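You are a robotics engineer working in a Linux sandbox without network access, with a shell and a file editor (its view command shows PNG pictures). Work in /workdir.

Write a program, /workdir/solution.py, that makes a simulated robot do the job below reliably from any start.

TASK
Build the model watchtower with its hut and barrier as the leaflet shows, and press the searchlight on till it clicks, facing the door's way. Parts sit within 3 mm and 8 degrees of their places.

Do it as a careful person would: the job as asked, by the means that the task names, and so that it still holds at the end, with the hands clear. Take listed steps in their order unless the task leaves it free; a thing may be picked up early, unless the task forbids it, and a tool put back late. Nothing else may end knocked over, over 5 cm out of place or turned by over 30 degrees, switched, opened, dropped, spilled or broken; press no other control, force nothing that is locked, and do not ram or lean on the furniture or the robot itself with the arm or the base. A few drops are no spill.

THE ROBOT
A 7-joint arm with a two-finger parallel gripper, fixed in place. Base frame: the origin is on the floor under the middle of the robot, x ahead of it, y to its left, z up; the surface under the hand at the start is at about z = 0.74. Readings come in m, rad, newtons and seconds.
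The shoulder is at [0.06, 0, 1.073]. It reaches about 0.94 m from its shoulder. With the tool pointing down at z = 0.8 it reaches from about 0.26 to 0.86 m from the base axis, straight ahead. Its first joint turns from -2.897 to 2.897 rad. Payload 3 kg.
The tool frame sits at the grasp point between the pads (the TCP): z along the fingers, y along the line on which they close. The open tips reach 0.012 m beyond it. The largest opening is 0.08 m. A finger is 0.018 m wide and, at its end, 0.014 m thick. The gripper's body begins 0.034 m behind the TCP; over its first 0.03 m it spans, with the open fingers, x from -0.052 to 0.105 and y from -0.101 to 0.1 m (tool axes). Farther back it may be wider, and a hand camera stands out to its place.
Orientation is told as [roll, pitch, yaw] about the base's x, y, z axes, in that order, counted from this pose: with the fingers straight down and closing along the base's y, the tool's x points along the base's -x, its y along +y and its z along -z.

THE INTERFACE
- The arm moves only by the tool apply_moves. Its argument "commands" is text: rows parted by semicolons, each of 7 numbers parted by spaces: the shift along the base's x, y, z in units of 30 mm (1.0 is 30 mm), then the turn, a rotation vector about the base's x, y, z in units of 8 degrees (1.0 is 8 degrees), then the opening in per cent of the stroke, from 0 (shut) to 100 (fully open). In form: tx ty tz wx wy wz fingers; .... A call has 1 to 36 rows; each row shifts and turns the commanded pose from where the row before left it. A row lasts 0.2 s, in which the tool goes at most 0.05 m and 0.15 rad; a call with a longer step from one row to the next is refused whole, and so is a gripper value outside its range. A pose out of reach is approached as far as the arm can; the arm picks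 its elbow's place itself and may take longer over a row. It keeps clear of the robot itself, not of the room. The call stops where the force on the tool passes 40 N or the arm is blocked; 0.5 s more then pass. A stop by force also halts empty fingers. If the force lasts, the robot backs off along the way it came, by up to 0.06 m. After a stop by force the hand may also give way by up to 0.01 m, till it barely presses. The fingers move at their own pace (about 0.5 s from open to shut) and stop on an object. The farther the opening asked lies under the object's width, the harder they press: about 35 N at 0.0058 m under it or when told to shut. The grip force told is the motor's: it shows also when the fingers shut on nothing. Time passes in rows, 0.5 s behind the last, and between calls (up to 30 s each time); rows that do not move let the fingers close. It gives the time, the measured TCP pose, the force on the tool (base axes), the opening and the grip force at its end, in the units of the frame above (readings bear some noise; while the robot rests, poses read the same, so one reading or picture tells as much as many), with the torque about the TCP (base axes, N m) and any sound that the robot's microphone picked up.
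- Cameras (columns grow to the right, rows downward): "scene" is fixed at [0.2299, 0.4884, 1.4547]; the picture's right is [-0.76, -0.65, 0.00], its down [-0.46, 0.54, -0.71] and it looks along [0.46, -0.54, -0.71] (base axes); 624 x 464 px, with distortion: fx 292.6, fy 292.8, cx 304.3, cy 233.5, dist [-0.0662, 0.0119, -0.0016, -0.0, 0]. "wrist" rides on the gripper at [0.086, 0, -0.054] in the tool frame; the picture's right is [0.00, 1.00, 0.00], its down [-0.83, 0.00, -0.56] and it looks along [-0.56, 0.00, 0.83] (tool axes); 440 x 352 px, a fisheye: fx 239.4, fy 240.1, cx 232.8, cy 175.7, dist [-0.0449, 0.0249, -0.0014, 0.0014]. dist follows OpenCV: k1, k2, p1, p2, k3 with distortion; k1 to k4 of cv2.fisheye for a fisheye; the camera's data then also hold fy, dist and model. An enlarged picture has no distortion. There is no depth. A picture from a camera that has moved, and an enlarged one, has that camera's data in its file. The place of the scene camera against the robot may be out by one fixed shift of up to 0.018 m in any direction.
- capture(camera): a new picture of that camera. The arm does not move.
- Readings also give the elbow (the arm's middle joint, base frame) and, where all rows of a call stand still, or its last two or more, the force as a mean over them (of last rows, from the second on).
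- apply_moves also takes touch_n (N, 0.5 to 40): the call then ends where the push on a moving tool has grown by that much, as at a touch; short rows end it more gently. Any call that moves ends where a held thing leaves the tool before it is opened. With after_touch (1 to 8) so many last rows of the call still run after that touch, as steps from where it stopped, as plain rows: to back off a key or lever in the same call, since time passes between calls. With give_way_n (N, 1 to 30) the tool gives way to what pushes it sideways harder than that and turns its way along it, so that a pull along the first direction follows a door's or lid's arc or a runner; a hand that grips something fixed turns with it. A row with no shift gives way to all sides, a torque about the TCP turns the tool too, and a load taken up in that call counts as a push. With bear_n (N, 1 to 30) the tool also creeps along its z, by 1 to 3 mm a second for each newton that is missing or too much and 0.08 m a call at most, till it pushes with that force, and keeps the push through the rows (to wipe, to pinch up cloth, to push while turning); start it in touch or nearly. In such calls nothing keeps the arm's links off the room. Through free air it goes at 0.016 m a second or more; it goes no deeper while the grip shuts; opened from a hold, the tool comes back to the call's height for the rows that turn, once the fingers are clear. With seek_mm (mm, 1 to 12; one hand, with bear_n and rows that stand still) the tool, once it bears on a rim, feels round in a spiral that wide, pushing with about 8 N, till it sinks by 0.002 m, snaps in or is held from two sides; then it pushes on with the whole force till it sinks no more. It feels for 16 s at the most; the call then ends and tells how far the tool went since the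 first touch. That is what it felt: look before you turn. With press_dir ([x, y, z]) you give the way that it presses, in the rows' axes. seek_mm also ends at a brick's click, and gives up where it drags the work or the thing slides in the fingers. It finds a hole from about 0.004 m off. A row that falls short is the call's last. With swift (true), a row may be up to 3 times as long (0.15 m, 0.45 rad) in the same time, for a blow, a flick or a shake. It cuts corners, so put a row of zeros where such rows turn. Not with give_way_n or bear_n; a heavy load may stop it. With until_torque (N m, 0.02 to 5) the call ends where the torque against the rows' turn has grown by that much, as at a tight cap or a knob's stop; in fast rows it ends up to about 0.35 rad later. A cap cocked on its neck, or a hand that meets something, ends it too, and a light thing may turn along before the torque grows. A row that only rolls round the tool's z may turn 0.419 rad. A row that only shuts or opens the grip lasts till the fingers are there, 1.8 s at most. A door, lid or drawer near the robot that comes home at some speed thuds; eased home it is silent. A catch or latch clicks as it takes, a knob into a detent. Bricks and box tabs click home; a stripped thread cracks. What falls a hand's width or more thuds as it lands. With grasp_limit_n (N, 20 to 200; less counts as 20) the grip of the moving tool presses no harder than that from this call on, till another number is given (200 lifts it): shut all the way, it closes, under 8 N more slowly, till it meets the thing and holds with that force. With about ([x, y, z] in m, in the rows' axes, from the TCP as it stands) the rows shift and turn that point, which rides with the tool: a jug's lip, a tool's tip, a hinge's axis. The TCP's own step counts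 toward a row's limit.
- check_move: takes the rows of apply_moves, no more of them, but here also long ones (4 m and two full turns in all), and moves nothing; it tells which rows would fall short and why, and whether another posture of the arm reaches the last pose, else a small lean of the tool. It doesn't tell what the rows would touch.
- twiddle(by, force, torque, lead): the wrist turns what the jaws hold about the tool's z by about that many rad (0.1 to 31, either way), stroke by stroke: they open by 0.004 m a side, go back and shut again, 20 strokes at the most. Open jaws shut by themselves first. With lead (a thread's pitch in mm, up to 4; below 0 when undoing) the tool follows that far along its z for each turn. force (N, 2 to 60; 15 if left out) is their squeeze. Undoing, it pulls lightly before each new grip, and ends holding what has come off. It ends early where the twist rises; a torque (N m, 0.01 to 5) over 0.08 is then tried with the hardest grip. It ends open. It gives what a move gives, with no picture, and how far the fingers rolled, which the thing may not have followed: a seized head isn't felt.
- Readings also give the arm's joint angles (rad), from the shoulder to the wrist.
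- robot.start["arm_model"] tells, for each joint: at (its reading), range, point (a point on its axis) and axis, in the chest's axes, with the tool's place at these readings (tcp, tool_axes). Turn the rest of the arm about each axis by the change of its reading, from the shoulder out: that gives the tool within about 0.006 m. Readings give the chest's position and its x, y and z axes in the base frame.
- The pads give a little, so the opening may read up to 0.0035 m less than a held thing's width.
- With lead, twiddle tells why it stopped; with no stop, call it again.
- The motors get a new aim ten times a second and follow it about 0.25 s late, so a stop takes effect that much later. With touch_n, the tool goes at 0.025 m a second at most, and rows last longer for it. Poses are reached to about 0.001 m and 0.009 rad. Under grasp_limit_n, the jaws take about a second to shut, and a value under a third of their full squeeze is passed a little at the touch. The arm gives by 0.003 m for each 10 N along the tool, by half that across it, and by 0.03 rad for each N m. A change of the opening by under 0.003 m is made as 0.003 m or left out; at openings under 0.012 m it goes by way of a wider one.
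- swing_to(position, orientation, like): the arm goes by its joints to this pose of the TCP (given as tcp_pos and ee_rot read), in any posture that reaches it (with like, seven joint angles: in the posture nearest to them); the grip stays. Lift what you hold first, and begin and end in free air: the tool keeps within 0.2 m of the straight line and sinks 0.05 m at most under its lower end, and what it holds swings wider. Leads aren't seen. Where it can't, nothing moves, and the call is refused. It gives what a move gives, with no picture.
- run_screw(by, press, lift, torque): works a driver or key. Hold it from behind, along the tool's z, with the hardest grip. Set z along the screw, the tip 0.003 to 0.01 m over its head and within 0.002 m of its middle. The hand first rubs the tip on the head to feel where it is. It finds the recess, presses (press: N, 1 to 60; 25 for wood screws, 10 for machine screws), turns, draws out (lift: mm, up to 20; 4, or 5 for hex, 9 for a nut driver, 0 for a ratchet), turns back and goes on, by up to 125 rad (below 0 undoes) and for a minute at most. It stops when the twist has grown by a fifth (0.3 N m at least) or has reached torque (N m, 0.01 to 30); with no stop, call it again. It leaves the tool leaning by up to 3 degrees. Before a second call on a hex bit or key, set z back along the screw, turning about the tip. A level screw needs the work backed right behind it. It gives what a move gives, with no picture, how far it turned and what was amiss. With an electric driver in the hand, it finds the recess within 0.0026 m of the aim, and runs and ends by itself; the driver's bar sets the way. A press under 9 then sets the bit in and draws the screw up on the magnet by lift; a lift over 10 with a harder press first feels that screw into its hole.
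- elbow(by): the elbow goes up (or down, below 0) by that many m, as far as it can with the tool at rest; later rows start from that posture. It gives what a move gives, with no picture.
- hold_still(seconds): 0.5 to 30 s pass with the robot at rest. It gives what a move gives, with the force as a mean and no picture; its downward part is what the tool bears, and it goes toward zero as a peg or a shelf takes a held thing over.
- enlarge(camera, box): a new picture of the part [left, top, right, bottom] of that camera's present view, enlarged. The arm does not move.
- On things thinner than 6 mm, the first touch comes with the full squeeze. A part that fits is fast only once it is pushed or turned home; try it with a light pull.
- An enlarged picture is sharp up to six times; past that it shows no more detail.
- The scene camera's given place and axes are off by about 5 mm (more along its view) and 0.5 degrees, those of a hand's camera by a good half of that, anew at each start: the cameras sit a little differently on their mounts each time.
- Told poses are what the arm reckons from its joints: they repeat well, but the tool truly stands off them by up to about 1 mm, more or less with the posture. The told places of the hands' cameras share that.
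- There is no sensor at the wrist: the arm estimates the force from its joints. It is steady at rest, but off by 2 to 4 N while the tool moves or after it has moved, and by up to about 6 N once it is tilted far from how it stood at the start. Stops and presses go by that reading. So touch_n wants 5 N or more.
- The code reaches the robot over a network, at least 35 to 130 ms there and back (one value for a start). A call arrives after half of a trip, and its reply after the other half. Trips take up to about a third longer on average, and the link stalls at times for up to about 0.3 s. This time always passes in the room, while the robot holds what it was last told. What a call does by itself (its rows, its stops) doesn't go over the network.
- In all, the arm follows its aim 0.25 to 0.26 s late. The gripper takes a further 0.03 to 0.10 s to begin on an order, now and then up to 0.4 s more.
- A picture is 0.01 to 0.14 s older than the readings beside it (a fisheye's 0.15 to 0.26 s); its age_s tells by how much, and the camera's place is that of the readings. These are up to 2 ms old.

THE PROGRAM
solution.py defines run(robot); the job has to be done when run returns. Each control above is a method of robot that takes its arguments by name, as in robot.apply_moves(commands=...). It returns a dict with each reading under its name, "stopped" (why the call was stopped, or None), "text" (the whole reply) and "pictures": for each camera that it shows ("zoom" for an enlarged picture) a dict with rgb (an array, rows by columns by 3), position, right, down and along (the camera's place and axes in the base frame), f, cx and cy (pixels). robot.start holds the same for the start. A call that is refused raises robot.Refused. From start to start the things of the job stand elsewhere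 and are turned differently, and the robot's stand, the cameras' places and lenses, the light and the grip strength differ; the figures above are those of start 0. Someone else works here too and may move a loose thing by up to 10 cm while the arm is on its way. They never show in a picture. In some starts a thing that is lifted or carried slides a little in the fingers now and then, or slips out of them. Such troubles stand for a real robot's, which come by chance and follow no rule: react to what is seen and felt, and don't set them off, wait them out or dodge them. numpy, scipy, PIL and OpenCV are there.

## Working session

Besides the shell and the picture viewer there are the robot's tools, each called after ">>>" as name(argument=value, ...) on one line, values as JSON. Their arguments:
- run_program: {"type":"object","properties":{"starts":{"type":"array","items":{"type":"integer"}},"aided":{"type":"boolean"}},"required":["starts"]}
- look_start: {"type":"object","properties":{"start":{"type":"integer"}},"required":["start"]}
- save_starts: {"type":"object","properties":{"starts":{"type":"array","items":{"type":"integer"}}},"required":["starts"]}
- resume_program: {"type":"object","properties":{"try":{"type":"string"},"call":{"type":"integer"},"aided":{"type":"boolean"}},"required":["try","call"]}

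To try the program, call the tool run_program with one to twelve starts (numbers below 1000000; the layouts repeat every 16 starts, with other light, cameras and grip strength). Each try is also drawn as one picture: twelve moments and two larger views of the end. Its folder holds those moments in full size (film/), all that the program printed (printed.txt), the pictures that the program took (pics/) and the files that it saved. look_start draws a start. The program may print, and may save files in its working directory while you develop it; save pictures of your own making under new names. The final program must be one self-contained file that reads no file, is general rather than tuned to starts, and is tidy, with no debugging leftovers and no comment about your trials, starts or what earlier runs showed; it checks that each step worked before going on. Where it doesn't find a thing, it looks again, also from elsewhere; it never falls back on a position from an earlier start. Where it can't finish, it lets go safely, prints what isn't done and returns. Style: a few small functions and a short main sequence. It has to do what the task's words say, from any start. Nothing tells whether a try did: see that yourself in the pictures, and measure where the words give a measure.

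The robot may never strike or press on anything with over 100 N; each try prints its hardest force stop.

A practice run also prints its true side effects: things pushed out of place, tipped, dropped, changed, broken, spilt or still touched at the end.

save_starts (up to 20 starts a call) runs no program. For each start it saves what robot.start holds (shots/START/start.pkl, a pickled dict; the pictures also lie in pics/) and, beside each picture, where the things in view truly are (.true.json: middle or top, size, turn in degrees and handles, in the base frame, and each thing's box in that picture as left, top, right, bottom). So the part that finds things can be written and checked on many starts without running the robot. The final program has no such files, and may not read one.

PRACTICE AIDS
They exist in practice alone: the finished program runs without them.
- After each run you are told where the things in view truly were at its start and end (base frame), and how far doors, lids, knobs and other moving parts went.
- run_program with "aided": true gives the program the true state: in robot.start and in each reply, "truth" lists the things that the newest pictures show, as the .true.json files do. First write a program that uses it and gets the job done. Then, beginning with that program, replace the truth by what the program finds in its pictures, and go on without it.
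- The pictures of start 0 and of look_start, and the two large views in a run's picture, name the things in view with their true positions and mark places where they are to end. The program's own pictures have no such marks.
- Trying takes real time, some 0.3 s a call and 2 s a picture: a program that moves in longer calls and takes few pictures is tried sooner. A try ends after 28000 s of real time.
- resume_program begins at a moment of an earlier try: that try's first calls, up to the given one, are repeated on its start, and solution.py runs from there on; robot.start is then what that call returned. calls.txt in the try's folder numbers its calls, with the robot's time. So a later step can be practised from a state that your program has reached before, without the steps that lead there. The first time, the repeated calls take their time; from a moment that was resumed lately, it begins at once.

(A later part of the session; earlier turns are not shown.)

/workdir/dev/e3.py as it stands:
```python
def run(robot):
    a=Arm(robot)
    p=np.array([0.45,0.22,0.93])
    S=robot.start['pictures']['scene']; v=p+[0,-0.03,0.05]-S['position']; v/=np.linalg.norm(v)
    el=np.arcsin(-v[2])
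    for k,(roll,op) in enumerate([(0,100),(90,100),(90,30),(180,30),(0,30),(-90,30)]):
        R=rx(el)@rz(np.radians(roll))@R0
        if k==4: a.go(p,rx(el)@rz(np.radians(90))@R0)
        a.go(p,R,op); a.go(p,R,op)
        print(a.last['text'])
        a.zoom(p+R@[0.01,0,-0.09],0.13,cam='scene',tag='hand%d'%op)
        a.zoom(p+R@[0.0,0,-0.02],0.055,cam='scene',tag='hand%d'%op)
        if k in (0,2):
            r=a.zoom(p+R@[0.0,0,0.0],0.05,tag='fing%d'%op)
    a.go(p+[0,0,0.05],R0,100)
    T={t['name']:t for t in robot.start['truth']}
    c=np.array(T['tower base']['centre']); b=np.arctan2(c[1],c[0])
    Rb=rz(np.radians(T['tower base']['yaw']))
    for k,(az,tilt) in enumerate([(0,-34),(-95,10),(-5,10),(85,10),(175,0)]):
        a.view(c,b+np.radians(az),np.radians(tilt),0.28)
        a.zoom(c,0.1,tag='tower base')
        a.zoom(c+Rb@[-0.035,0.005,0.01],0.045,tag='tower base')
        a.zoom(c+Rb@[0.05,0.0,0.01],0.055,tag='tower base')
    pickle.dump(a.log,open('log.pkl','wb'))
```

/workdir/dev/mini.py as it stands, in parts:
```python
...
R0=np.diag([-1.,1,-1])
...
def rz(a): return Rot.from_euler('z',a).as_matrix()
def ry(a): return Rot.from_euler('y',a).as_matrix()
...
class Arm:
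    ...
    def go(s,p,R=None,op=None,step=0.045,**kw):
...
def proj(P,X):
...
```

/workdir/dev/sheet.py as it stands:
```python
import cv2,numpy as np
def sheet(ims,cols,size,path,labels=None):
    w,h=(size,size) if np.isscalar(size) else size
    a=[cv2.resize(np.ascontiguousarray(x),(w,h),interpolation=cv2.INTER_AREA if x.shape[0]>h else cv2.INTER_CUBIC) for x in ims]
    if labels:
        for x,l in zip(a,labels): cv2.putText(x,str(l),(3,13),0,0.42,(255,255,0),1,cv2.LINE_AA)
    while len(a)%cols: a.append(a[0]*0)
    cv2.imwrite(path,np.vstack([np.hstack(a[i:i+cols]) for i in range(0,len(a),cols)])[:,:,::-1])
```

```bash
cd /workdir; cat > dev/v1.py <<'EOF'
import sys; sys.path.insert(0,'dev')
from sheet import *; from mini import *
L=pickle.load(open('runs/005_start12/log.pkl','rb'))
H=[e for e in L if e['tag'].startswith('hand')]
def rect(e,ax,off,rng,zr,s):
    u=np.arange(rng[0],rng[1],s); z=np.arange(zr[0],zr[1],s)
    U,Z=np.meshgrid(u,z); X=np.zeros(U.shape+(3,)); X[...,ax]=U; X[...,2]=Z; X[...,1-ax]=off
    W=X.reshape(-1,3)@e['R'].T+e['tcp']; uv=proj(e['pic'],W).reshape(U.shape+(2,)).astype(np.float32)
    im=cv2.remap(e['pic']['rgb'],uv[...,0],uv[...,1],cv2.INTER_LINEAR)
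    g=0.02 if s>3e-4 else 0.01
    for t in np.arange(-0.3,0.3,g):
        x=int(round((t-rng[0])/s)); y=int(round((t-zr[0])/s))
        c=(0,255,255) if abs(t)<1e-6 else (0,150,0)
        cv2.line(im,(x,0),(x,2000),c,1); cv2.line(im,(0,y),(2000,y),c,1)
        cv2.putText(im,'%d'%round(t*1000),(x+1,10),0,0.3,(255,255,0)); cv2.putText(im,'%d'%round(t*1000),(0,y-1),0,0.3,(255,255,0))
    return im
ims=[rect(H[i],ax,0,(-0.13,0.13),(-0.22,0.04),0.0005) for i,ax in ((0,0),(2,1),(6,0),(10,1))]
ims+=[rect(H[i],ax,0,(-0.065,0.065),(-0.1,0.03),0.00025) for i,ax in ((9,0),(5,1))]
sheet(ims,3,520,'tmp/a.png')
EOF
python3 dev/v1.py
```

```text
(no output)
```

View /workdir/tmp/a.png

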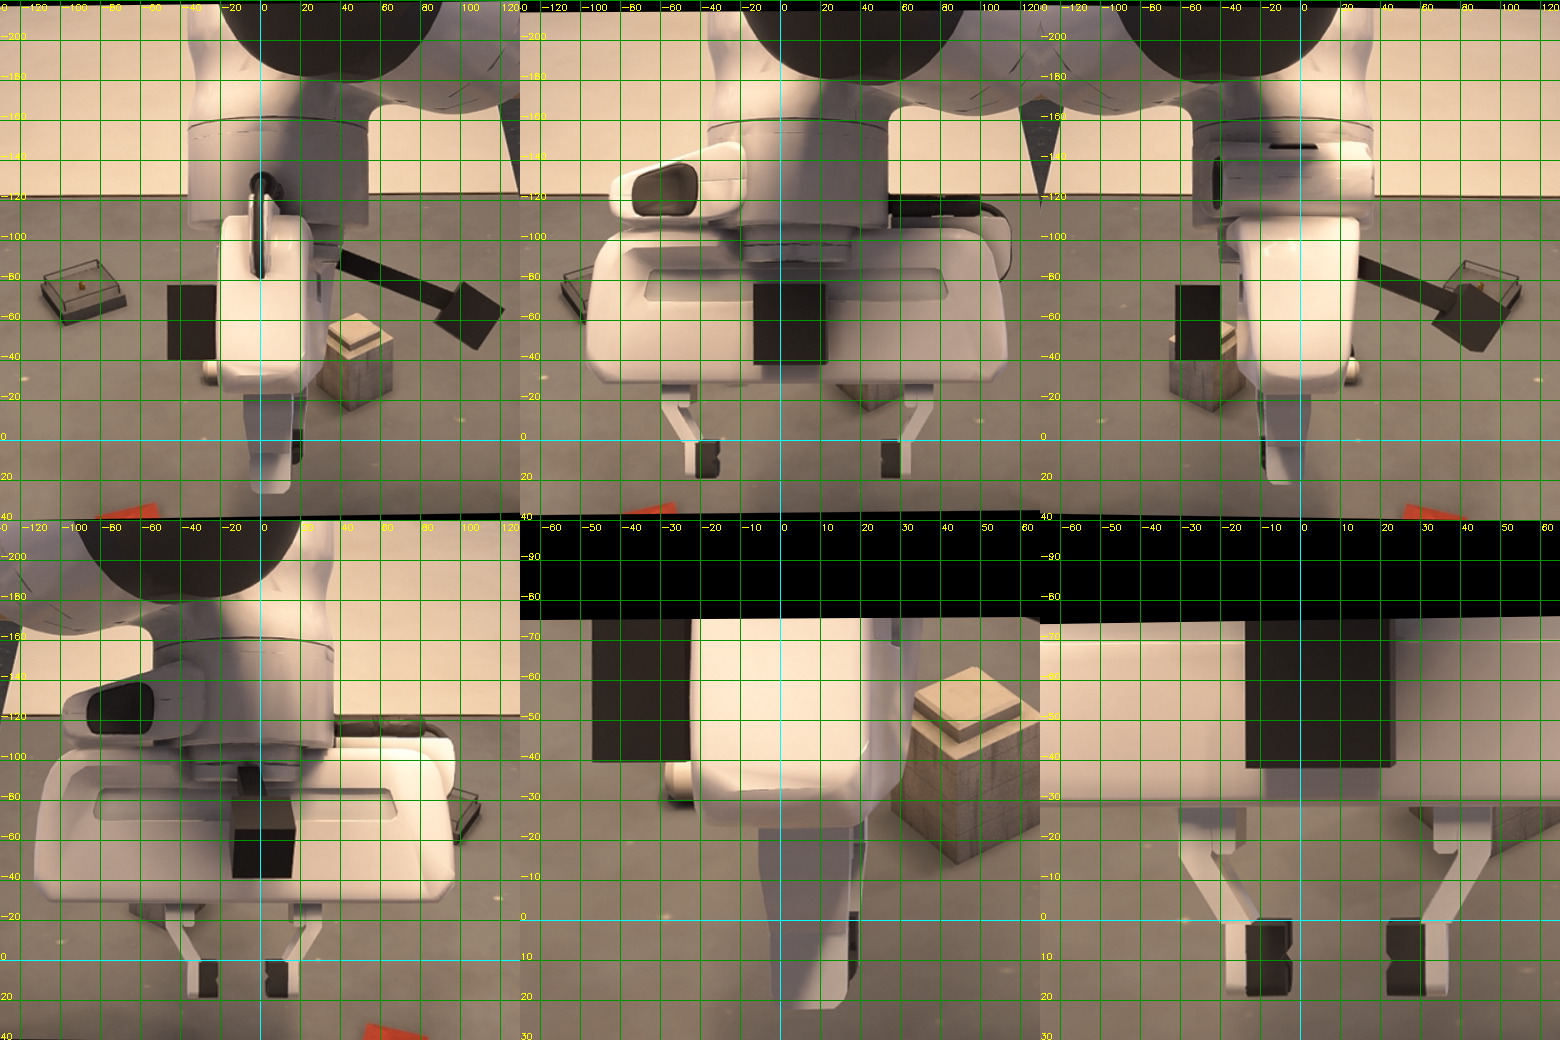

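```bash
cd /workdir; mkdir -p src; cat > src/1_geometry.py <<'EOF'
"""Builds the model watchtower, leaflet step by leaflet step.

Every part is a small solid model whose edges are fitted to enlarged wrist pictures. A planner picks
grasps and ways that the arm reaches and that keep the hand clear; a part that cannot go to its
place in one grasp is set down and taken anew. Shapes are given in mm, all else in m and rad.
"""
import itertools

import cv2
import numpy as np
from scipy.spatial import ConvexHull
from scipy.spatial.transform import Rotation

MM = 0.001
DEG = np.pi / 180
TABLE = 0.74


class Trouble(Exception):
    """A step did not work; the text says why."""


# ---------------------------------------------------------------- poses (4 x 4 matrices)

def frame(at=(0, 0, 0), turn=(0, 0, 0)):
    pose = np.eye(4)
    pose[:3, :3] = cv2.Rodrigues(np.array(turn, float))[0]
    pose[:3, 3] = at
    return pose


def spin(angle):
    return frame(turn=(0, 0, angle))


def inverse(pose):
    back = np.eye(4)
    back[:3, :3] = pose[:3, :3].T
    back[:3, 3] = -pose[:3, 3] @ pose[:3, :3]
    return back


def carry(pose, points):
    return np.asarray(points) @ pose[:3, :3].T + pose[:3, 3]


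def raised(pose, height):
    return frame((0, 0, height)) @ pose


def difference(start, end):
    """Shift and rotation vector, in the outer axes, that lead from one pose to another."""
    return end[:3, 3] - start[:3, 3], cv2.Rodrigues(end[:3, :3] @ start[:3, :3].T)[0].ravel()


def nudged(pose, shift, turn):
    moved = frame(turn=turn) @ pose
    moved[:3, 3] = pose[:3, 3] + shift
    return moved


def apart(one, other):
    return tuple(np.linalg.norm(part) for part in difference(one, other))


def unit(vectors):
    return vectors / (np.linalg.norm(vectors, axis=-1, keepdims=True) + 1e-12)


def bearing(vector):
    return np.arctan2(vector[1], vector[0])


def wrapped(angle):
    return (angle + np.pi) % (2 * np.pi) - np.pi


# ---------------------------------------------------------------- solid models

def block(x, y, z):
    """Corners of a box; each argument is a (from, to) pair or a width about zero."""
    spans = [(-s / 2, s / 2) if np.isscalar(s) else s for s in (x, y, z)]
    return np.array(list(itertools.product(*spans))) * MM


def lathe(profile, sides=20):
    """Corners of a body turned about z from (radius, z) pairs."""
    angles = np.arange(sides) * 2 * np.pi / sides
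    return np.array([(r * np.cos(a), r * np.sin(a), z) for r, z in profile for a in angles]) * MM


def all_round(corners, quarters=range(4)):
    return [carry(spin(q * np.pi / 2), corners) for q in quarters]


def hull_edges(hull):
    """Ends and face normals of each edge of a convex hull."""
    for face, others in enumerate(hull.neighbors):
        for other in others[others > face]:
            normals = hull.equations[[face, other], :3]
            if normals[0] @ normals[1] < 0.9999:
                yield hull.points[np.intersect1d(*hull.simplices[[face, other]])], normals


class Shape:
    """Convex solids, given as (colour, corners, ...), with marks along their edges and spots on their skin."""

    def __init__(self, *groups, pitch=4 * MM):
        self.solids = [(colour, ConvexHull(corners)) for colour, *many in groups for corners in many]
        planes = [np.unique(hull.equations.round(7), axis=0) for _, hull in self.solids]
        self.planes = np.vstack(planes)
        self.first_planes = np.cumsum([0] + [len(p) for p in planes[:-1]])
        self.corners = np.vstack([hull.points[hull.vertices] for _, hull in self.solids])
        self.middle = (self.corners.min(0) + self.corners.max(0)) / 2
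        self.radius = np.linalg.norm(self.corners - self.middle, axis=1).max()
        self.mark_edges(pitch)
        self.spot_skin(pitch)

    def depth(self, points):
        """How far points lie inside the shape; below zero outside."""
        heights = points @ self.planes[:, :3].T + self.planes[:, 3]
        return -np.maximum.reduceat(heights, self.first_planes, axis=1).min(1)

    def mark_edges(self, pitch):
        marks = []
        for _, hull in self.solids:
            for (a, b), normals in hull_edges(hull):
                length = np.linalg.norm(b - a)
                count = max(1, round(length / pitch))
                if length > 1.2 * MM:
                    marks += [np.r_[a + (b - a) * (i + 0.5) / count, (b - a) / count, normals.ravel()]
                              for i in range(count)]
        marks = np.array(marks)
        open_faces = [self.depth(marks[:, :3] + 0.05 * MM * (marks[:, a:a + 3] - marks[:, b:b + 3])) < 0
                      for a, b in ((6, 9), (9, 6))]
        marks = marks[(open_faces[0] | open_faces[1]) & (self.depth(marks[:, :3]) < 0.01 * MM)]
        self.marks, self.spans, self.sides = marks[:, :3], marks[:, 3:6], marks[:, 6:].reshape(-1, 2, 3)
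        self.rounded = np.sum(self.sides[:, 0] * self.sides[:, 1], axis=1) > np.cos(19 * DEG)

    def spot_skin(self, pitch):
        random, spots, normals, colours = np.random.default_rng(0), [], [], []
        for colour, hull in self.solids:
            triangles = hull.points[hull.simplices]
            areas = np.linalg.norm(np.cross(*(triangles[:, 1:] - triangles[:, :1]).transpose(1, 0, 2)), axis=1)
            chosen = random.choice(len(areas), int(hull.area / pitch ** 2) + 8, p=areas / areas.sum())
            spots.append(np.einsum("nk,nkd->nd", random.dirichlet([1, 1, 1], len(chosen)), triangles[chosen]))
            normals.append(hull.equations[chosen, :3])
            colours += [colour] * len(chosen)
        spots, normals = np.vstack(spots), np.vstack(normals)
        bare = self.depth(spots + 0.02 * MM * normals) < 0
        self.spots, self.normals, self.colours = spots[bare], normals[bare], np.array(colours)[bare]

    def hides(self, points, eye, margin=-0.15 * MM):
        """Which points the shape, grown by the margin, hides from the eye (all in its own axes)."""
        rays = eye - points
        heights = points @ self.planes[:, :3].T + self.planes[:, 3] - margin
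        slopes = rays @ self.planes[:, :3].T + 1e-12
        crossing = -heights / slopes
        enter = np.maximum.reduceat(np.where(slopes < 0, crossing, 0), self.first_planes, axis=1)
        leave = np.minimum.reduceat(np.where(slopes > 0, crossing, 1), self.first_planes, axis=1)
        return (np.maximum(enter, 0) < np.minimum(leave, 1)).any(1)

    def marks_seen_from(self, eye):
        facing = np.einsum("nsd,nd->ns", self.sides, unit(eye - self.marks)) > 0
        seen = np.flatnonzero(np.where(self.rounded, facing[:, 0] != facing[:, 1], facing.any(1)))
        return seen[~self.hides(self.marks[seen], eye)]

    def spots_seen_from(self, eye):
        seen = np.flatnonzero(np.sum(self.normals * unit(eye - self.spots), axis=1) > 0.2)
        return seen[~self.hides(self.spots[seen], eye)]
EOF
cat > dev/rectp.py <<'EOF'
import sys; sys.path.insert(0,'dev')
from sheet import *; from mini import *
L=pickle.load(open('runs/004_start14/log.pkl','rb'))
T={t['name']:t for e in L for t in e['truth']}
def rect(e,O,U,V,ur,vr,n=400,g=0.005):
    s=(ur[1]-ur[0])/n
    u=np.arange(ur[0],ur[1],s); v=np.arange(vr[1],vr[0],-s)
    A,B=np.meshgrid(u,v); W=O+A[...,None]*U+B[...,None]*V
    uv=proj(e['pic'],W.reshape(-1,3)).reshape(A.shape+(2,)).astype(np.float32)
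    im=cv2.remap(e['pic']['rgb'],uv[...,0],uv[...,1],cv2.INTER_LINEAR); o=im.copy()
    for t in np.arange(-60,61)*g:
        x=int(round((t-ur[0])/s)); y=int(round((vr[1]-t)/s))
        c=(0,255,255) if abs(t)<1e-6 else (0,200,0)
        cv2.line(o,(x,0),(x,2000),c,1); cv2.line(o,(0,y),(2000,y),c,1)
    im=cv2.addWeighted(im,0.7,o,0.3,0)
    for t in np.arange(-30,31)*2*g:
        x=int(round((t-ur[0])/s)); y=int(round((vr[1]-t)/s))
        cv2.putText(im,'%d'%round(t*1000),(x+1,10),0,0.33,(255,255,0)); cv2.putText(im,'%d'%round(t*1000),(0,y-1),0,0.33,(255,255,0))
    return im
def face(n,q,off,ur,vr):
    t=T[n]; R=rz(np.radians(t['yaw']+90*q)); O=np.array(t['centre'][:2]+[0.74])+R@[0,-off,0]
    e=max([e for e in L[12:] if e['tag']==n],key=lambda e:(e['pic']['position']-O)@(R@[0,-1,0])/np.linalg.norm(e['pic']['position']-O))
    return rect(e,O,R@[1,0,0],np.array([0,0,1.]),ur,vr)
if __name__=='__main__':
    r=((-0.035,0.035),(-0.005,0.065))
    ims=[face('door storey',0,0.022,*r),face('slit storey',0,0.022,*r),face('window storey',0,0.022,*r),face('lookout cabin',0,0.027,*r),
     face('sentry hut',0,0.017,*r),face('sentry hut',1,0.017,*r),face('door stair',1,0.012,*r),face('striped barrier',0,0.002,(-0.045,0.045),(-0.03,0.06))]
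    ims+=[face('railed roof',0,0.027,*r),face('pointed roof',0,0.021,*r)]
    t=T['searchlight']; e=[e for e in L if e['tag']=='searchlight'][0]
    ims.append(rect(e,np.array(t['centre']),np.array([1.,0,0]),np.array([0,1.,0]),(-0.025,0.025),(-0.025,0.025)))
    L=pickle.load(open('runs/005_start12/log.pkl','rb')); e=[e for e in L if e['tag']=='tower base'][0]; t=[t for t in e['truth'] if t['name']=='tower base'][0]
    R=rz(np.radians(t['yaw']))
    ims.append(rect(e,np.array(t['centre'][:2]+[0.766]),R[:,0],R[:,1],(-0.09,0.09),(-0.09,0.09),g=0.01))
    sheet(ims,4,400,'tmp/a.png')
EOF
python3 dev/rectp.py
```

```text
(no output)
```

View /workdir/tmp/a.png

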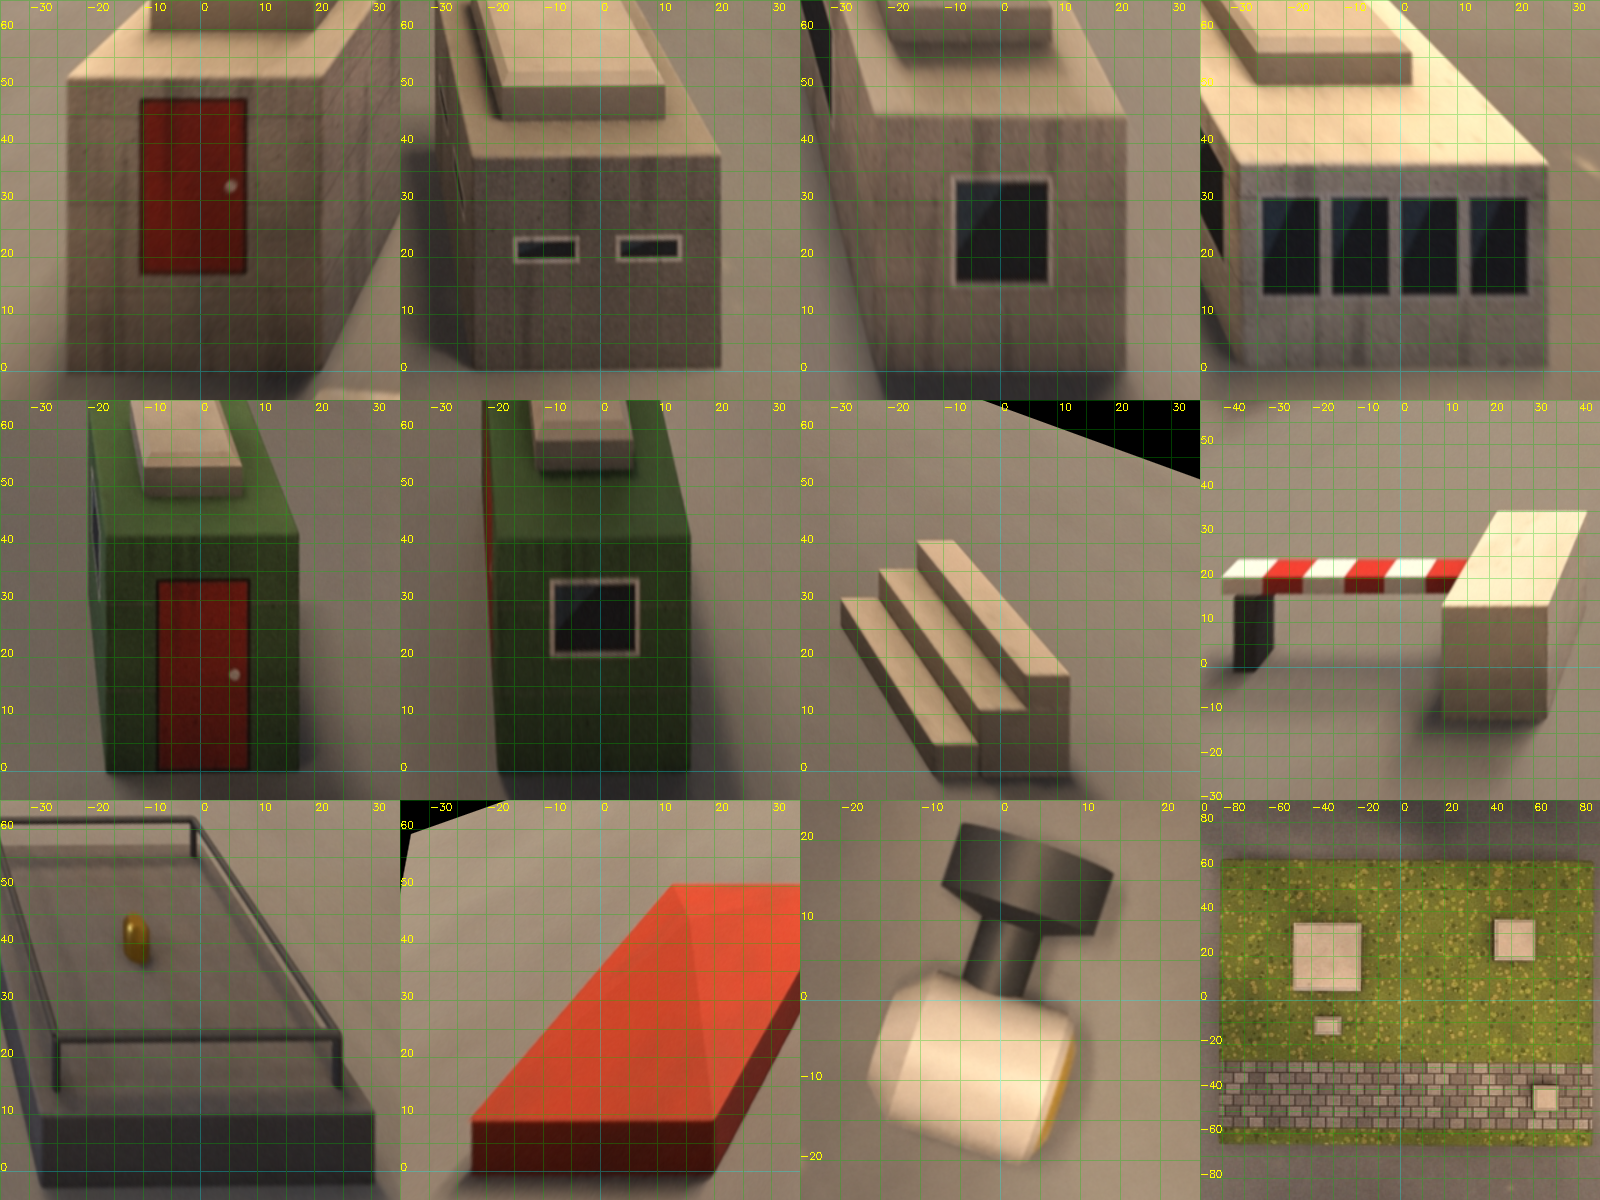

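```bash
cd /workdir; cat > src/3_vision.py <<'EOF'


# ---------------------------------------------------------------- pictures

def sample(image, pixels):
    """Colours at sub-pixel places."""
    flat = pixels.reshape(-1, 2).astype(np.float32)
    rows = np.resize(flat, (len(flat) // 1024 + 1, 1024, 2))
    found = cv2.remap(image, rows, None, cv2.INTER_LINEAR, borderMode=cv2.BORDER_REPLICATE)
    return found.reshape(-1, 3)[:len(flat)].reshape(*pixels.shape[:-1], 3)


class View:
    """An enlarged picture, its camera, and the (shape, pose) pairs known to stand in its way."""

    def __init__(self, picture, mount=np.eye(4), screens=()):
        self.rgb = picture["rgb"].astype(np.float32)
        self.tone = cv2.GaussianBlur(np.log(self.rgb + 25), (0, 0), 0.8)
        self.size = np.array(self.rgb.shape[1::-1])
        self.focal, self.centre = picture["f"], np.array([picture["cx"], picture["cy"]])
        self.told = frame(picture["position"])
        self.told[:3, :3] = Rotation.from_matrix(np.array([picture[k] for k in ("right", "down", "along")]).T).as_matrix()
        self.pose = self.told @ mount
        self.screens = list(screens)
        self.maps = {}

    @property
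    def eye(self):
        return self.pose[:3, 3]

    def local(self, points):
        return (points - self.eye) @ self.pose[:3, :3]

    def pixels(self, points):
        local = self.local(points)
        return local[..., :2] / np.maximum(local[..., 2:], MM) * self.focal + self.centre

    def on_level(self, pixels, height):
        """Where the rays through these pixels meet a level plane."""
        rays = np.c_[(pixels - self.centre) / self.focal, np.ones(len(pixels))] @ self.pose[:3, :3].T
        return self.eye + rays * (height - self.eye[2]) / np.minimum(rays[:, 2:], -0.01)

    def scale(self, point):
        """Pixels per metre at a point."""
        return self.focal / max(self.local(point)[2], 0.02)

    def shows(self, points):
        pixels = self.pixels(points)
        free = ((pixels > 3) & (pixels < self.size - 4)).all(1)
        for shape, pose in self.screens:
            back = inverse(pose)
            free[free] = ~shape.hides(carry(back, points[free]), carry(back, self.eye), shape.shade)
        return free

    def edges_of(self, shape, pose, screened=True):
        """Places, pixels, picture directions and lengths of the edge marks in sight."""
        seen = shape.marks_seen_from(carry(inverse(pose), self.eye))
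        points, spans = carry(pose, shape.marks[seen]), shape.spans[seen] @ pose[:3, :3].T
        if screened:
            free = self.shows(points)
            points, spans = points[free], spans[free]
        strokes = self.pixels(points + spans / 2) - self.pixels(points - spans / 2)
        return points, self.pixels(points), unit(strokes), np.linalg.norm(strokes, axis=1)

    def nearest_edges(self, pixels, along, lengths, reach):
        """Offset (pixels) and contrast of the likeliest picture edge across each mark."""
        steps = np.arange(-np.ceil(reach) - 2, np.ceil(reach) + 3)
        taps = np.linspace(-0.4, 0.4, 5)[:, None] * (along * lengths[:, None])[:, None, None]
        across = steps[:, None, None] * (along @ [[0, 1], [-1, 0]])[:, None, None]
        profile = sample(self.tone, pixels[:, None, None] + across + taps).mean(2)
        slope = np.linalg.norm(profile[:, 2:] - profile[:, :-2], axis=2)
        before, here, after = slope[:, :-2], slope[:, 1:-1], slope[:, 2:]
        peaks = np.where((here >= before) & (here > after), here, 0)
        best = np.argmax(np.sqrt(peaks) * np.exp(-(steps[2:-2] / reach) ** 2), axis=1)
        before, here, after, peak = (a[np.arange(len(best)), best] for a in (before, here, after, peaks))
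        return steps[2:-2][best] + (after - before) / np.maximum(4 * here - 2 * (before + after), 1e-6) * (peak > 0), peak


def firmness(contrast):
    return contrast ** 2 / (contrast ** 2 + 0.06 ** 2)


def edge_terms(view, shape, pose, reach):
    """For each mark in sight: its place, the way it would have to move, how far (m), and a weight."""
    points, pixels, along, lengths = view.edges_of(shape, pose)
    if not len(points):
        return np.zeros((0, 3)), np.zeros((0, 3)), np.zeros(0), np.zeros(0)
    scale = view.scale(pose[:3, 3])
    reach = max(reach * scale, 1.5)
    offsets, contrast = view.nearest_edges(pixels, along, lengths, reach)
    across, local = along @ [[0, 1], [-1, 0]], view.local(points)
    ways = np.c_[across, -np.sum(across * local[:, :2], axis=1) / local[:, 2]] @ view.pose[:3, :3].T
    weights = firmness(contrast) * np.minimum(lengths / scale / (3 * MM), 1.5) / (1 + (2.5 * offsets / reach) ** 2)
    return points, ways, offsets * local[:, 2] / view.focal, weights


LOOSE = np.array([20 * MM, 20 * MM, 1 * MM, 0.2 * DEG, 0.2 * DEG, 30 * DEG])
REACHES = np.array([3, 2.5, 2, 1.5, 1, 1, 0.6, 0.6, 0.4]) * MM


def fitted(shape, guess, views, play=LOOSE, axes=np.eye(4), reaches=REACHES):
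    """The pose whose edges lie on the pictures' edges; play is the guess's doubt along and about the axes."""
    basis = np.kron(np.eye(2), axes[:3, :3])
    stiffness = basis @ np.diag(play ** -2.0) @ basis.T
    pose = guess
    for reach in reaches:
        normal, pull = stiffness.copy(), stiffness @ np.concatenate(difference(pose, guess))
        for view in views:
            points, ways, gaps, weights = edge_terms(view, shape, pose, reach)
            levers = np.c_[ways, np.cross(points - pose[:3, 3], ways)]
            weighted = levers.T * weights / (0.3 * MM + reach) ** 2
            normal, pull = normal + weighted @ levers, pull + weighted @ gaps
        step = np.linalg.solve(normal, pull)
        pose = nudged(pose, step[:3], step[3:])
    return pose
EOF
cat > dev/fitdims.py <<'EOF'
import sys,pickle; sys.path.insert(0,'dev')
from sheet import *
exec(open('src/1_geometry.py').read()+open('src/3_vision.py').read())
Shape.shade=0
def peg(w,d,z,h,c,x=0,y=0): return np.vstack([block(w,d,(z,z+h-c)),block(w-2*c,d-2*c,(z+h-c,z+h))])+[x*MM,y*MM,0]
def pane(half,x,z): return block(x,(-half-0.05,-half+1),z)
def storey(p,extra): return Shape(('pale',block(p['w'],p['w'],(0,p['h'])),peg(p['pw'],p['pw'],p['h'],p['top']-p['h'],p['c'])),*extra)
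def drum(prof,z): return carry(frame((0,0,z*MM),(np.pi/2,0,0)),lathe(prof))
M={
'door storey':(dict(w=44,h=52,pw=30,top=60,c=2,dw=19,d0=17,d1=48),lambda p:storey(p,[('red',pane(p['w']/2,p['dw'],(p['d0'],p['d1'])))])),
'slit storey':(dict(w=44,h=38,pw=30,top=46,c=2,a=4,b=14,d0=19.5,d1=22.5),lambda p:storey(p,[('dark',*all_round(pane(p['w']/2,(p['a'],p['b']),(p['d0'],p['d1']))),*all_round(pane(p['w']/2,(-p['b'],-p['a']),(p['d0'],p['d1']))))])),
'window storey':(dict(w=44,h=45,pw=30,top=53,c=2,dw=16.5,d0=16,d1=33.5),lambda p:storey(p,[('dark',*all_round(pane(p['w']/2,p['dw'],(p['d0'],p['d1']))))])),
'lookout cabin':(dict(w=54,h=36,pw=30,top=44,c=2,dw=10,s=12,d0=13,d1=30),lambda p:storey(p,[('dark',*[q for k in (-1.5,-.5,.5,1.5) for q in all_round(pane(p['w']/2,(k*p['s']-p['dw']/2,k*p['s']+p['dw']/2),(p['d0'],p['d1'])))])])),
'tower ledge':(dict(w=58,h=14,pw=30,top=22,c=2),lambda p:storey(p,[])),
'sentry hut':(dict(w=34,h=42,pw=18,top=49,c=2,dw=16,d1=34,ww=14,w0=21,w1=33),lambda p:storey(p,[('red',pane(p['w']/2,p['dw'],(0,p['d1']))),('dark',*all_round(pane(p['w']/2,p['ww'],(p['w0'],p['w1'])),(1,2,3)))])),
'pointed roof':(dict(w=42,h=9,top=23),lambda p:Shape(('red',np.vstack([block(p['w'],p['w'],(0,p['h'])),[0,0,p['top']*MM]])))),
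'railed roof':(dict(w=58,h=13,r=25.3,t=1.4,top=24,pr=2.2,ph=19,pc=1),lambda p:Shape(('dark',block(p['w'],p['w'],(0,p['h'])),*all_round(block(2*p['r']+p['t'],(p['r']-p['t']/2,p['r']+p['t']/2),(p['top']-p['t'],p['top']))),*all_round(block((p['r']-p['t']/2,p['r']+p['t']/2),(p['r']-p['t']/2,p['r']+p['t']/2),(p['h'],p['top']-p['t'])))),('yellow',lathe([(p['pr'],p['h']),(p['pr'],p['ph']-p['pc']),(p['pr']-p['pc']*.7,p['ph'])])))),
'door stair':(dict(w=24,w1=23,w3=23,h1=6,h2=12,h3=18,a=-12,b=-4,c=4,d=12),lambda p:Shape(('pale',block(p['w1'],(p['a'],p['b']),(0,p['h1'])),block(p['w'],(p['b'],p['d']),(0,p['h2'])),block(p['w3'],(p['c'],p['d']),(p['h2'],p['h3']))))),
'striped barrier':(dict(w=22,h=24,t=4,a0=18,a1=22,end=-65,l0=-62,l1=-57,lw=5),lambda p:Shape(('pale',block(p['w'],p['w'],(0,p['h']))),('red',*[block((p['end']+(-11-p['end'])*k/6,p['end']+(-11-p['end'])*(k+1)/6),p['t'],(p['a0'],p['a1'])) for k in range(6)]),('dark',block((p['l0'],p['l1']),p['lw'],(0,p['a0']))))),
'searchlight':(dict(fr=10,fh=8,sr=3.5,z=28,r=10,f=11,b=-7,b2=-11.5,br=6,c=1,lr=8,hr=2.5),lambda p:Shape(('dark',lathe([(p['fr'],0),(p['fr'],p['fh'])]),lathe([(p['sr'],p['fh']),(p['sr'],p['z'])]),lathe([(p['hr'],-.05),(p['hr'],1)])),('pale',drum([(p['br'],p['b2']),(p['r'],p['b']),(p['r'],p['f']-p['c']),(p['r']-p['c'],p['f'])],p['z'])),('yellow',drum([(p['lr'],p['f']-1),(p['lr'],p['f']+.05)],p['z'])))),
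'tower base':(dict(w=170,d=130,h=22,tx=-35,ty=20,tw=30,th=8,hx=50,hy=28,hw=18,hh=7,sx=-35,sy=-11,sw=12,sd=8,sh=5,bx=64,by=-43,bw=11,bh=6,c=2,c2=1.5,r0=-58,r1=-28),lambda p:Shape(('green',block(p['w'],p['d'],(0,p['h']))),('grey',block(p['w'],(p['r0'],p['r1']),(p['h']-1,p['h']+.05))),('pale',peg(p['tw'],p['tw'],p['h'],p['th'],p['c'],p['tx'],p['ty']),peg(p['hw'],p['hw'],p['h'],p['hh'],p['c'],p['hx'],p['hy']),peg(p['sw'],p['sd'],p['h'],p['sh'],p['c2'],p['sx'],p['sy']),peg(p['bw'],p['bw'],p['h'],p['bh'],p['c2'],p['bx'],p['by'])))),
}
def draw(v,sh,pose,k=1):
    im=cv2.resize(v.rgb.astype(np.uint8),None,fx=k,fy=k,interpolation=cv2.INTER_CUBIC)
    _,px,al,ln=v.edges_of(sh,pose)
    for p,a,l in zip(px,al,ln):
        cv2.line(im,tuple((((p-a*l*.25+.5)*k-.5)*16).astype(int)),tuple((((p+a*l*.25+.5)*k-.5)*16).astype(int)),(0,255,255),1,cv2.LINE_AA,4)
    return im
def strength(sh,views,poses):
    s=0
    for v,pose in zip(views,poses):
        pts,px,al,ln=v.edges_of(sh,pose)
        n=al@[[0,1],[-1,0]]; taps=np.linspace(-.4,.4,5)[:,None]*(al*ln[:,None])[:,None]
        g=np.linalg.norm((sample(v.tone,px[:,None]+taps+n[:,None]*.8)-sample(v.tone,px[:,None]+taps-n[:,None]*.8)).mean(1),axis=1)
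        s+=np.sum((np.sqrt(g)-0.2)*ln)
    return s
if __name__=='__main__':
  for n in sys.argv[1:]:
    n=[k for k in M if n in k][0]
    L=pickle.load(open('runs/005_start12/log.pkl' if n=='tower base' else 'runs/004_start14/log.pkl','rb'))
    t=[t for e in L for t in e['truth'] if t['name']==n][0]
    E=[e for e in L if e['tag']==n]
    if n!='tower base': E=E[1:] if n not in ('door storey','searchlight','door stair','lookout cabin','railed roof','sentry hut') else E
    V=[View(e['pic']) for e in E]
    p,mk=M[n]; sh=mk(p)
    g=frame(t['centre'][:2]+[.74],(0,0,t['yaw']*DEG))
    if n=='striped barrier': g=g@frame((.027,0,0))
    if n=='searchlight': g=frame((.421,.164,.75))@spin(72*DEG)@frame(turn=(0,-np.pi/2,0))@frame((0,0,-.019))
    free=np.array([.02,.02,.02,.01,.01,.3]) if n!='searchlight' else np.array([.02,.02,.02,.1,.1,.3])
    P=[fitted(sh,g,[v],play=np.array([.003,.003,.003,.002,.002,.1]),reaches=np.r_[.005,.005,.004,.004,REACHES]) for v in V]
    for it in range(3):
        for k in p:
            if k in ('w','d') and n!='door stair' or (k=='fr'): continue
            c=p[k]+np.arange(-5,6)*[.3,.15,.1][it]; s=[]
            for x in c:
                try: s.append(strength(mk({**p,k:x}),V,P))
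                except Exception: s.append(-1e9)
            p[k]=round(float(c[np.argmax(s)]),2)
        sh=mk(p); P=[fitted(sh,q,[v],play=free,reaches=REACHES[3:]) for v,q in zip(V,P)]
    print(n,p); sys.stdout.flush()
    pickle.dump([draw(v,sh,q) for v,q in zip(V,P)],open('tmp/fit_%s.pkl'%n.replace(' ','_'),'wb'))
EOF
export OMP_NUM_THREADS=1 OPENBLAS_NUM_THREADS=1; time (python3 dev/fitdims.py "door st" slit window cabin ledge hut pointed & python3 dev/fitdims.py railed stair barrier search base; wait)
```

```text
door storey {'w': 44, 'h': 52.0, 'pw': 30.3, 'top': 60.3, 'c': 1.7, 'dw': 18.55, 'd0': 17.4, 'd1': 48.25}
railed roof {'w': 58, 'h': 13.3, 'r': 25.3, 't': 1.25, 'top': 23.45, 'pr': 2.5, 'ph': 21.75, 'pc': -0.05}
slit storey {'w': 44, 'h': 37.95, 'pw': 30.3, 'top': 46.15, 'c': 1.55, 'a': 2.95, 'b': 14.05, 'd0': 19.95, 'd1': 22.6}
door stair {'w': 24.0, 'w1': 24.0, 'w3': 24.15, 'h1': 5.85, 'h2': 11.75, 'h3': 18.0, 'a': -12.0, 'b': -4.0, 'c': 4.15, 'd': 12.0}
window storey {'w': 44, 'h': 44.95, 'pw': 30.3, 'top': 53.15, 'c': 1.55, 'dw': 15.85, 'd0': 16.0, 'd1': 33.65}
striped barrier {'w': 22, 'h': 24.3, 't': 4.15, 'a0': 17.9, 'a1': 21.7, 'end': -65.0, 'l0': -61.8, 'l1': -57.3, 'lw': 4.7}
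lookout cabin {'w': 54, 'h': 36.1, 'pw': 30.15, 'top': 44.35, 'c': 1.55, 'dw': 9.75, 's': 12.0, 'd0': 13.15, 'd1': 30.05}
tower ledge {'w': 58, 'h': 13.7, 'pw': 30.35, 'top': 22.35, 'c': 1.55}
searchlight {'fr': 10, 'fh': 8.0, 'sr': 3.95, 'z': 28.0, 'r': 10.1, 'f': 11.0, 'b': -7.2, 'b2': -11.2, 'br': 6.0, 'c': 1.1, 'lr': 9.0, 'hr': -0.25}
sentry hut {'w': 34, 'h': 41.8, 'pw': 18.3, 'top': 49.3, 'c': 1.6, 'dw': 16.75, 'd1': 34.3, 'ww': 14.0, 'w0': 21.9, 'w1': 33.75}
pointed roof {'w': 42, 'h': 9.0, 'top': 22.25}
tower base {'w': 170, 'd': 130, 'h': 22.0, 'tx': -35.0, 'ty': 19.9, 'tw': 30.35, 'th': 8.65, 'hx': 48.25, 'hy': 28.0, 'hw': 18.2, 'hh': 7.55, 'sx': -35.0, 'sy': -10.9, 'sw': 12.25, 'sd': 8.2, 'sh': 5.45, 'bx': 62.9, 'by': -42.65, 'bw': 11.3, 'bh': 7.25, 'c': 1.55, 'c2': 1.5, 'r0': -57.55, 'r1': -28.0}
real	0m32.749s
user	0m49.009s
sys	0m0.459s
```

```bash
cd /workdir; python3 -c "
import sys; sys.path.insert(0,'dev')
from sheet import *; import pickle
g=lambda n:pickle.load(open('tmp/fit_%s.pkl'%n,'rb'))
ims=[x[::-1,::-1][70:370,70:370] for x in g('searchlight')[:4]+g('railed_roof')[1:3]+g('striped_barrier')[:1]+g('door_stair')[2:3]]+[x[::-1,::-1] for x in g('tower_base')[4:6]+g('tower_base')[10:12]]
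sheet(ims,4,380,'tmp/a.png')"
```

```text
(no output)
```

View /workdir/tmp/a.png

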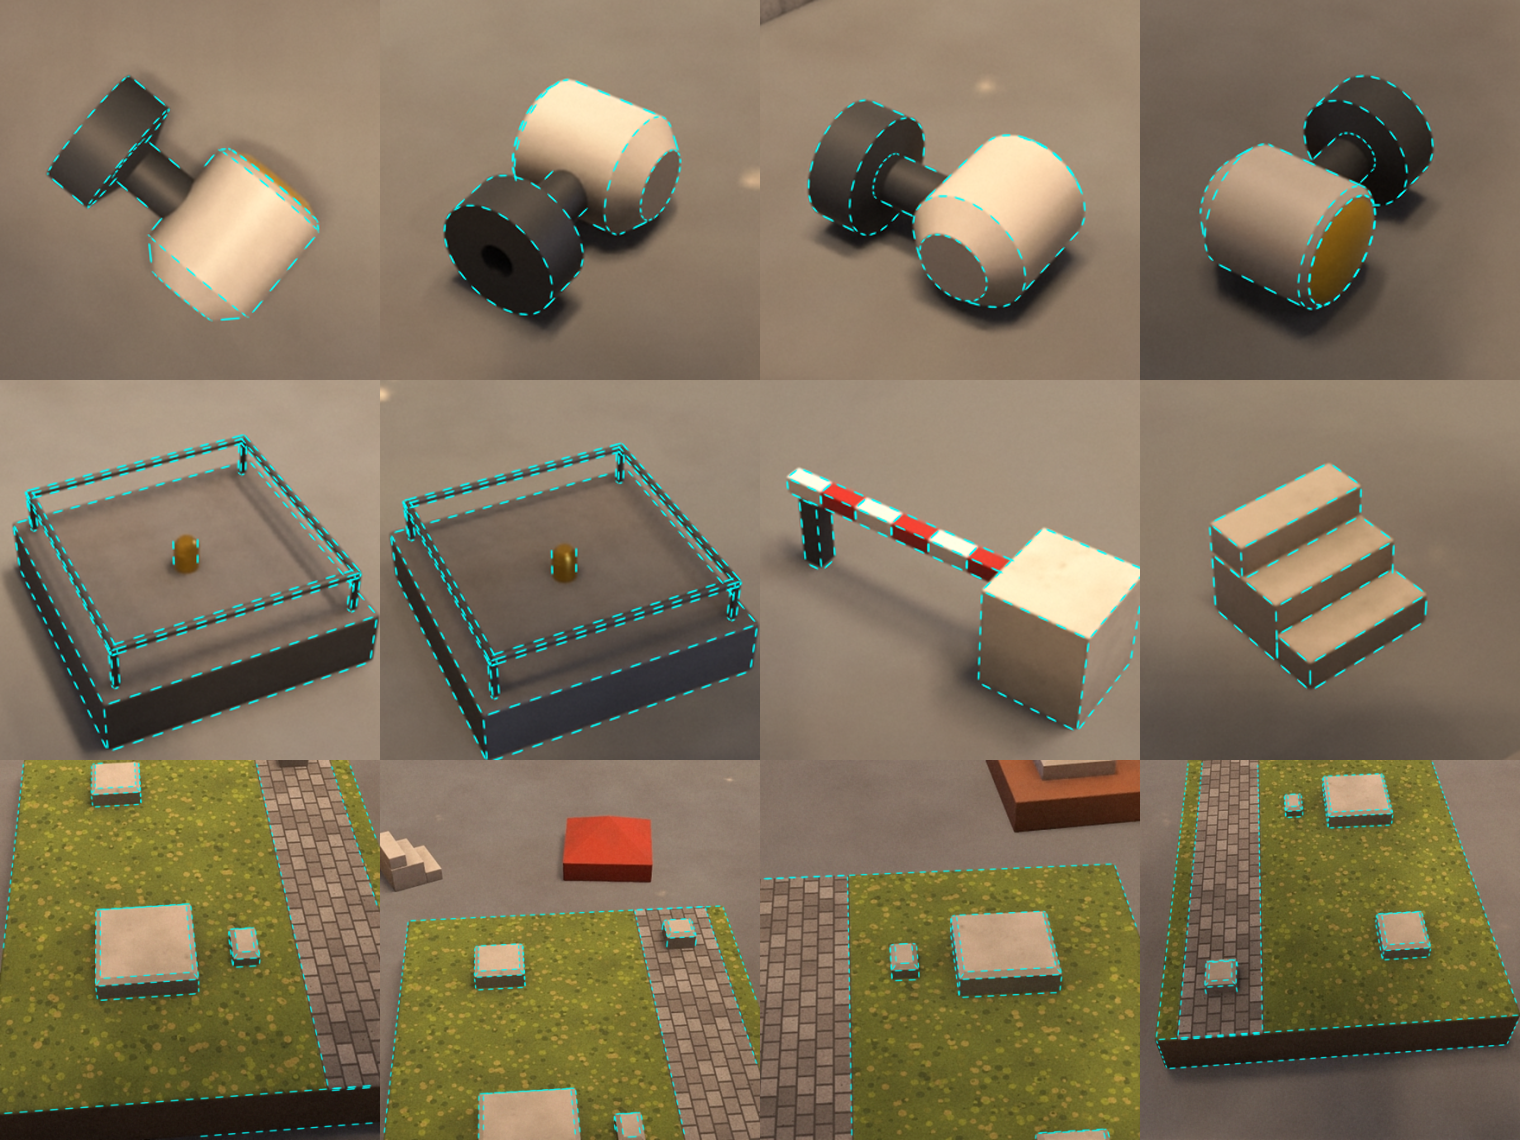

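```bash
cd /workdir; cat > dev/e4.py <<'EOF'
def run(robot):
    a=Arm(robot)
    S=robot.start['pictures']['scene']['position']
    a.go([0.45,0.05,1.0],rz(np.radians(90))@ry(-np.radians(70))@R0)
    robot.capture(camera='wrist')
    r=robot.enlarge(camera='wrist',box=[0,0,440,352]); print(r['text'],{k:(v if k!='rgb' else v.shape) for k,v in r["pictures"]["zoom"].items()})
    a.go([0.45,0.1,1.0],rz(np.radians(130))@ry(-np.radians(70))@R0)
    robot.capture(camera='wrist')
    r=robot.enlarge(camera='scene',box=[0,0,624,464]); print(r['text'],{k:(v if k!='rgb' else v.shape) for k,v in r["pictures"]["zoom"].items()})
    a.go([0.6,0.1,0.95],R0)
    def mv(d,w=(0,0,0),z=0):
        p0=a.p;e0=np.array(a.last['ee_rot'])
        a.last=robot.apply_moves(commands=' '.join(str(x) for x in [*(np.array(d)/30),*(np.array(w)/8),100])+';0 0 0 0 0 0 100'*z)
        print(d,w,z,'->',((a.p-p0)*1000).round(1),np.degrees(a.last['ee_rot']-e0).round(2),a.p,a.last['contact_force'],a.last['time'])
    print(a.p)
    mv([0,0,0]);mv([0,0,0],z=3)
    for i in range(4): mv([0.3,0,0])
    for i in range(4): mv([-0.3,0,0])
    for i in range(3): mv([0,0.5,0])
    for i in range(3): mv([0,-0.5,0])
    for i in range(2): mv([0,0,0],[0,0,0.5])
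    for i in range(2): mv([0,0,0],[0,-0.5,0])
    for i in range(2): mv([0,0,0],[0.5,0,0])
    for i in range(4): mv([0,0,-5])
    mv([0,0,-20],z=2);mv([0,0,0],z=2);mv([0,0,40],z=2);mv([0,0,0],z=2);mv([30,30,0],z=2);mv([0,0,0],z=2)
    mv([0,0,-5]);mv([0,0,-5]);mv([0,0,-5])
EOF
cat dev/mini.py dev/e4.py > solution.py
```

```text
(no output)
```

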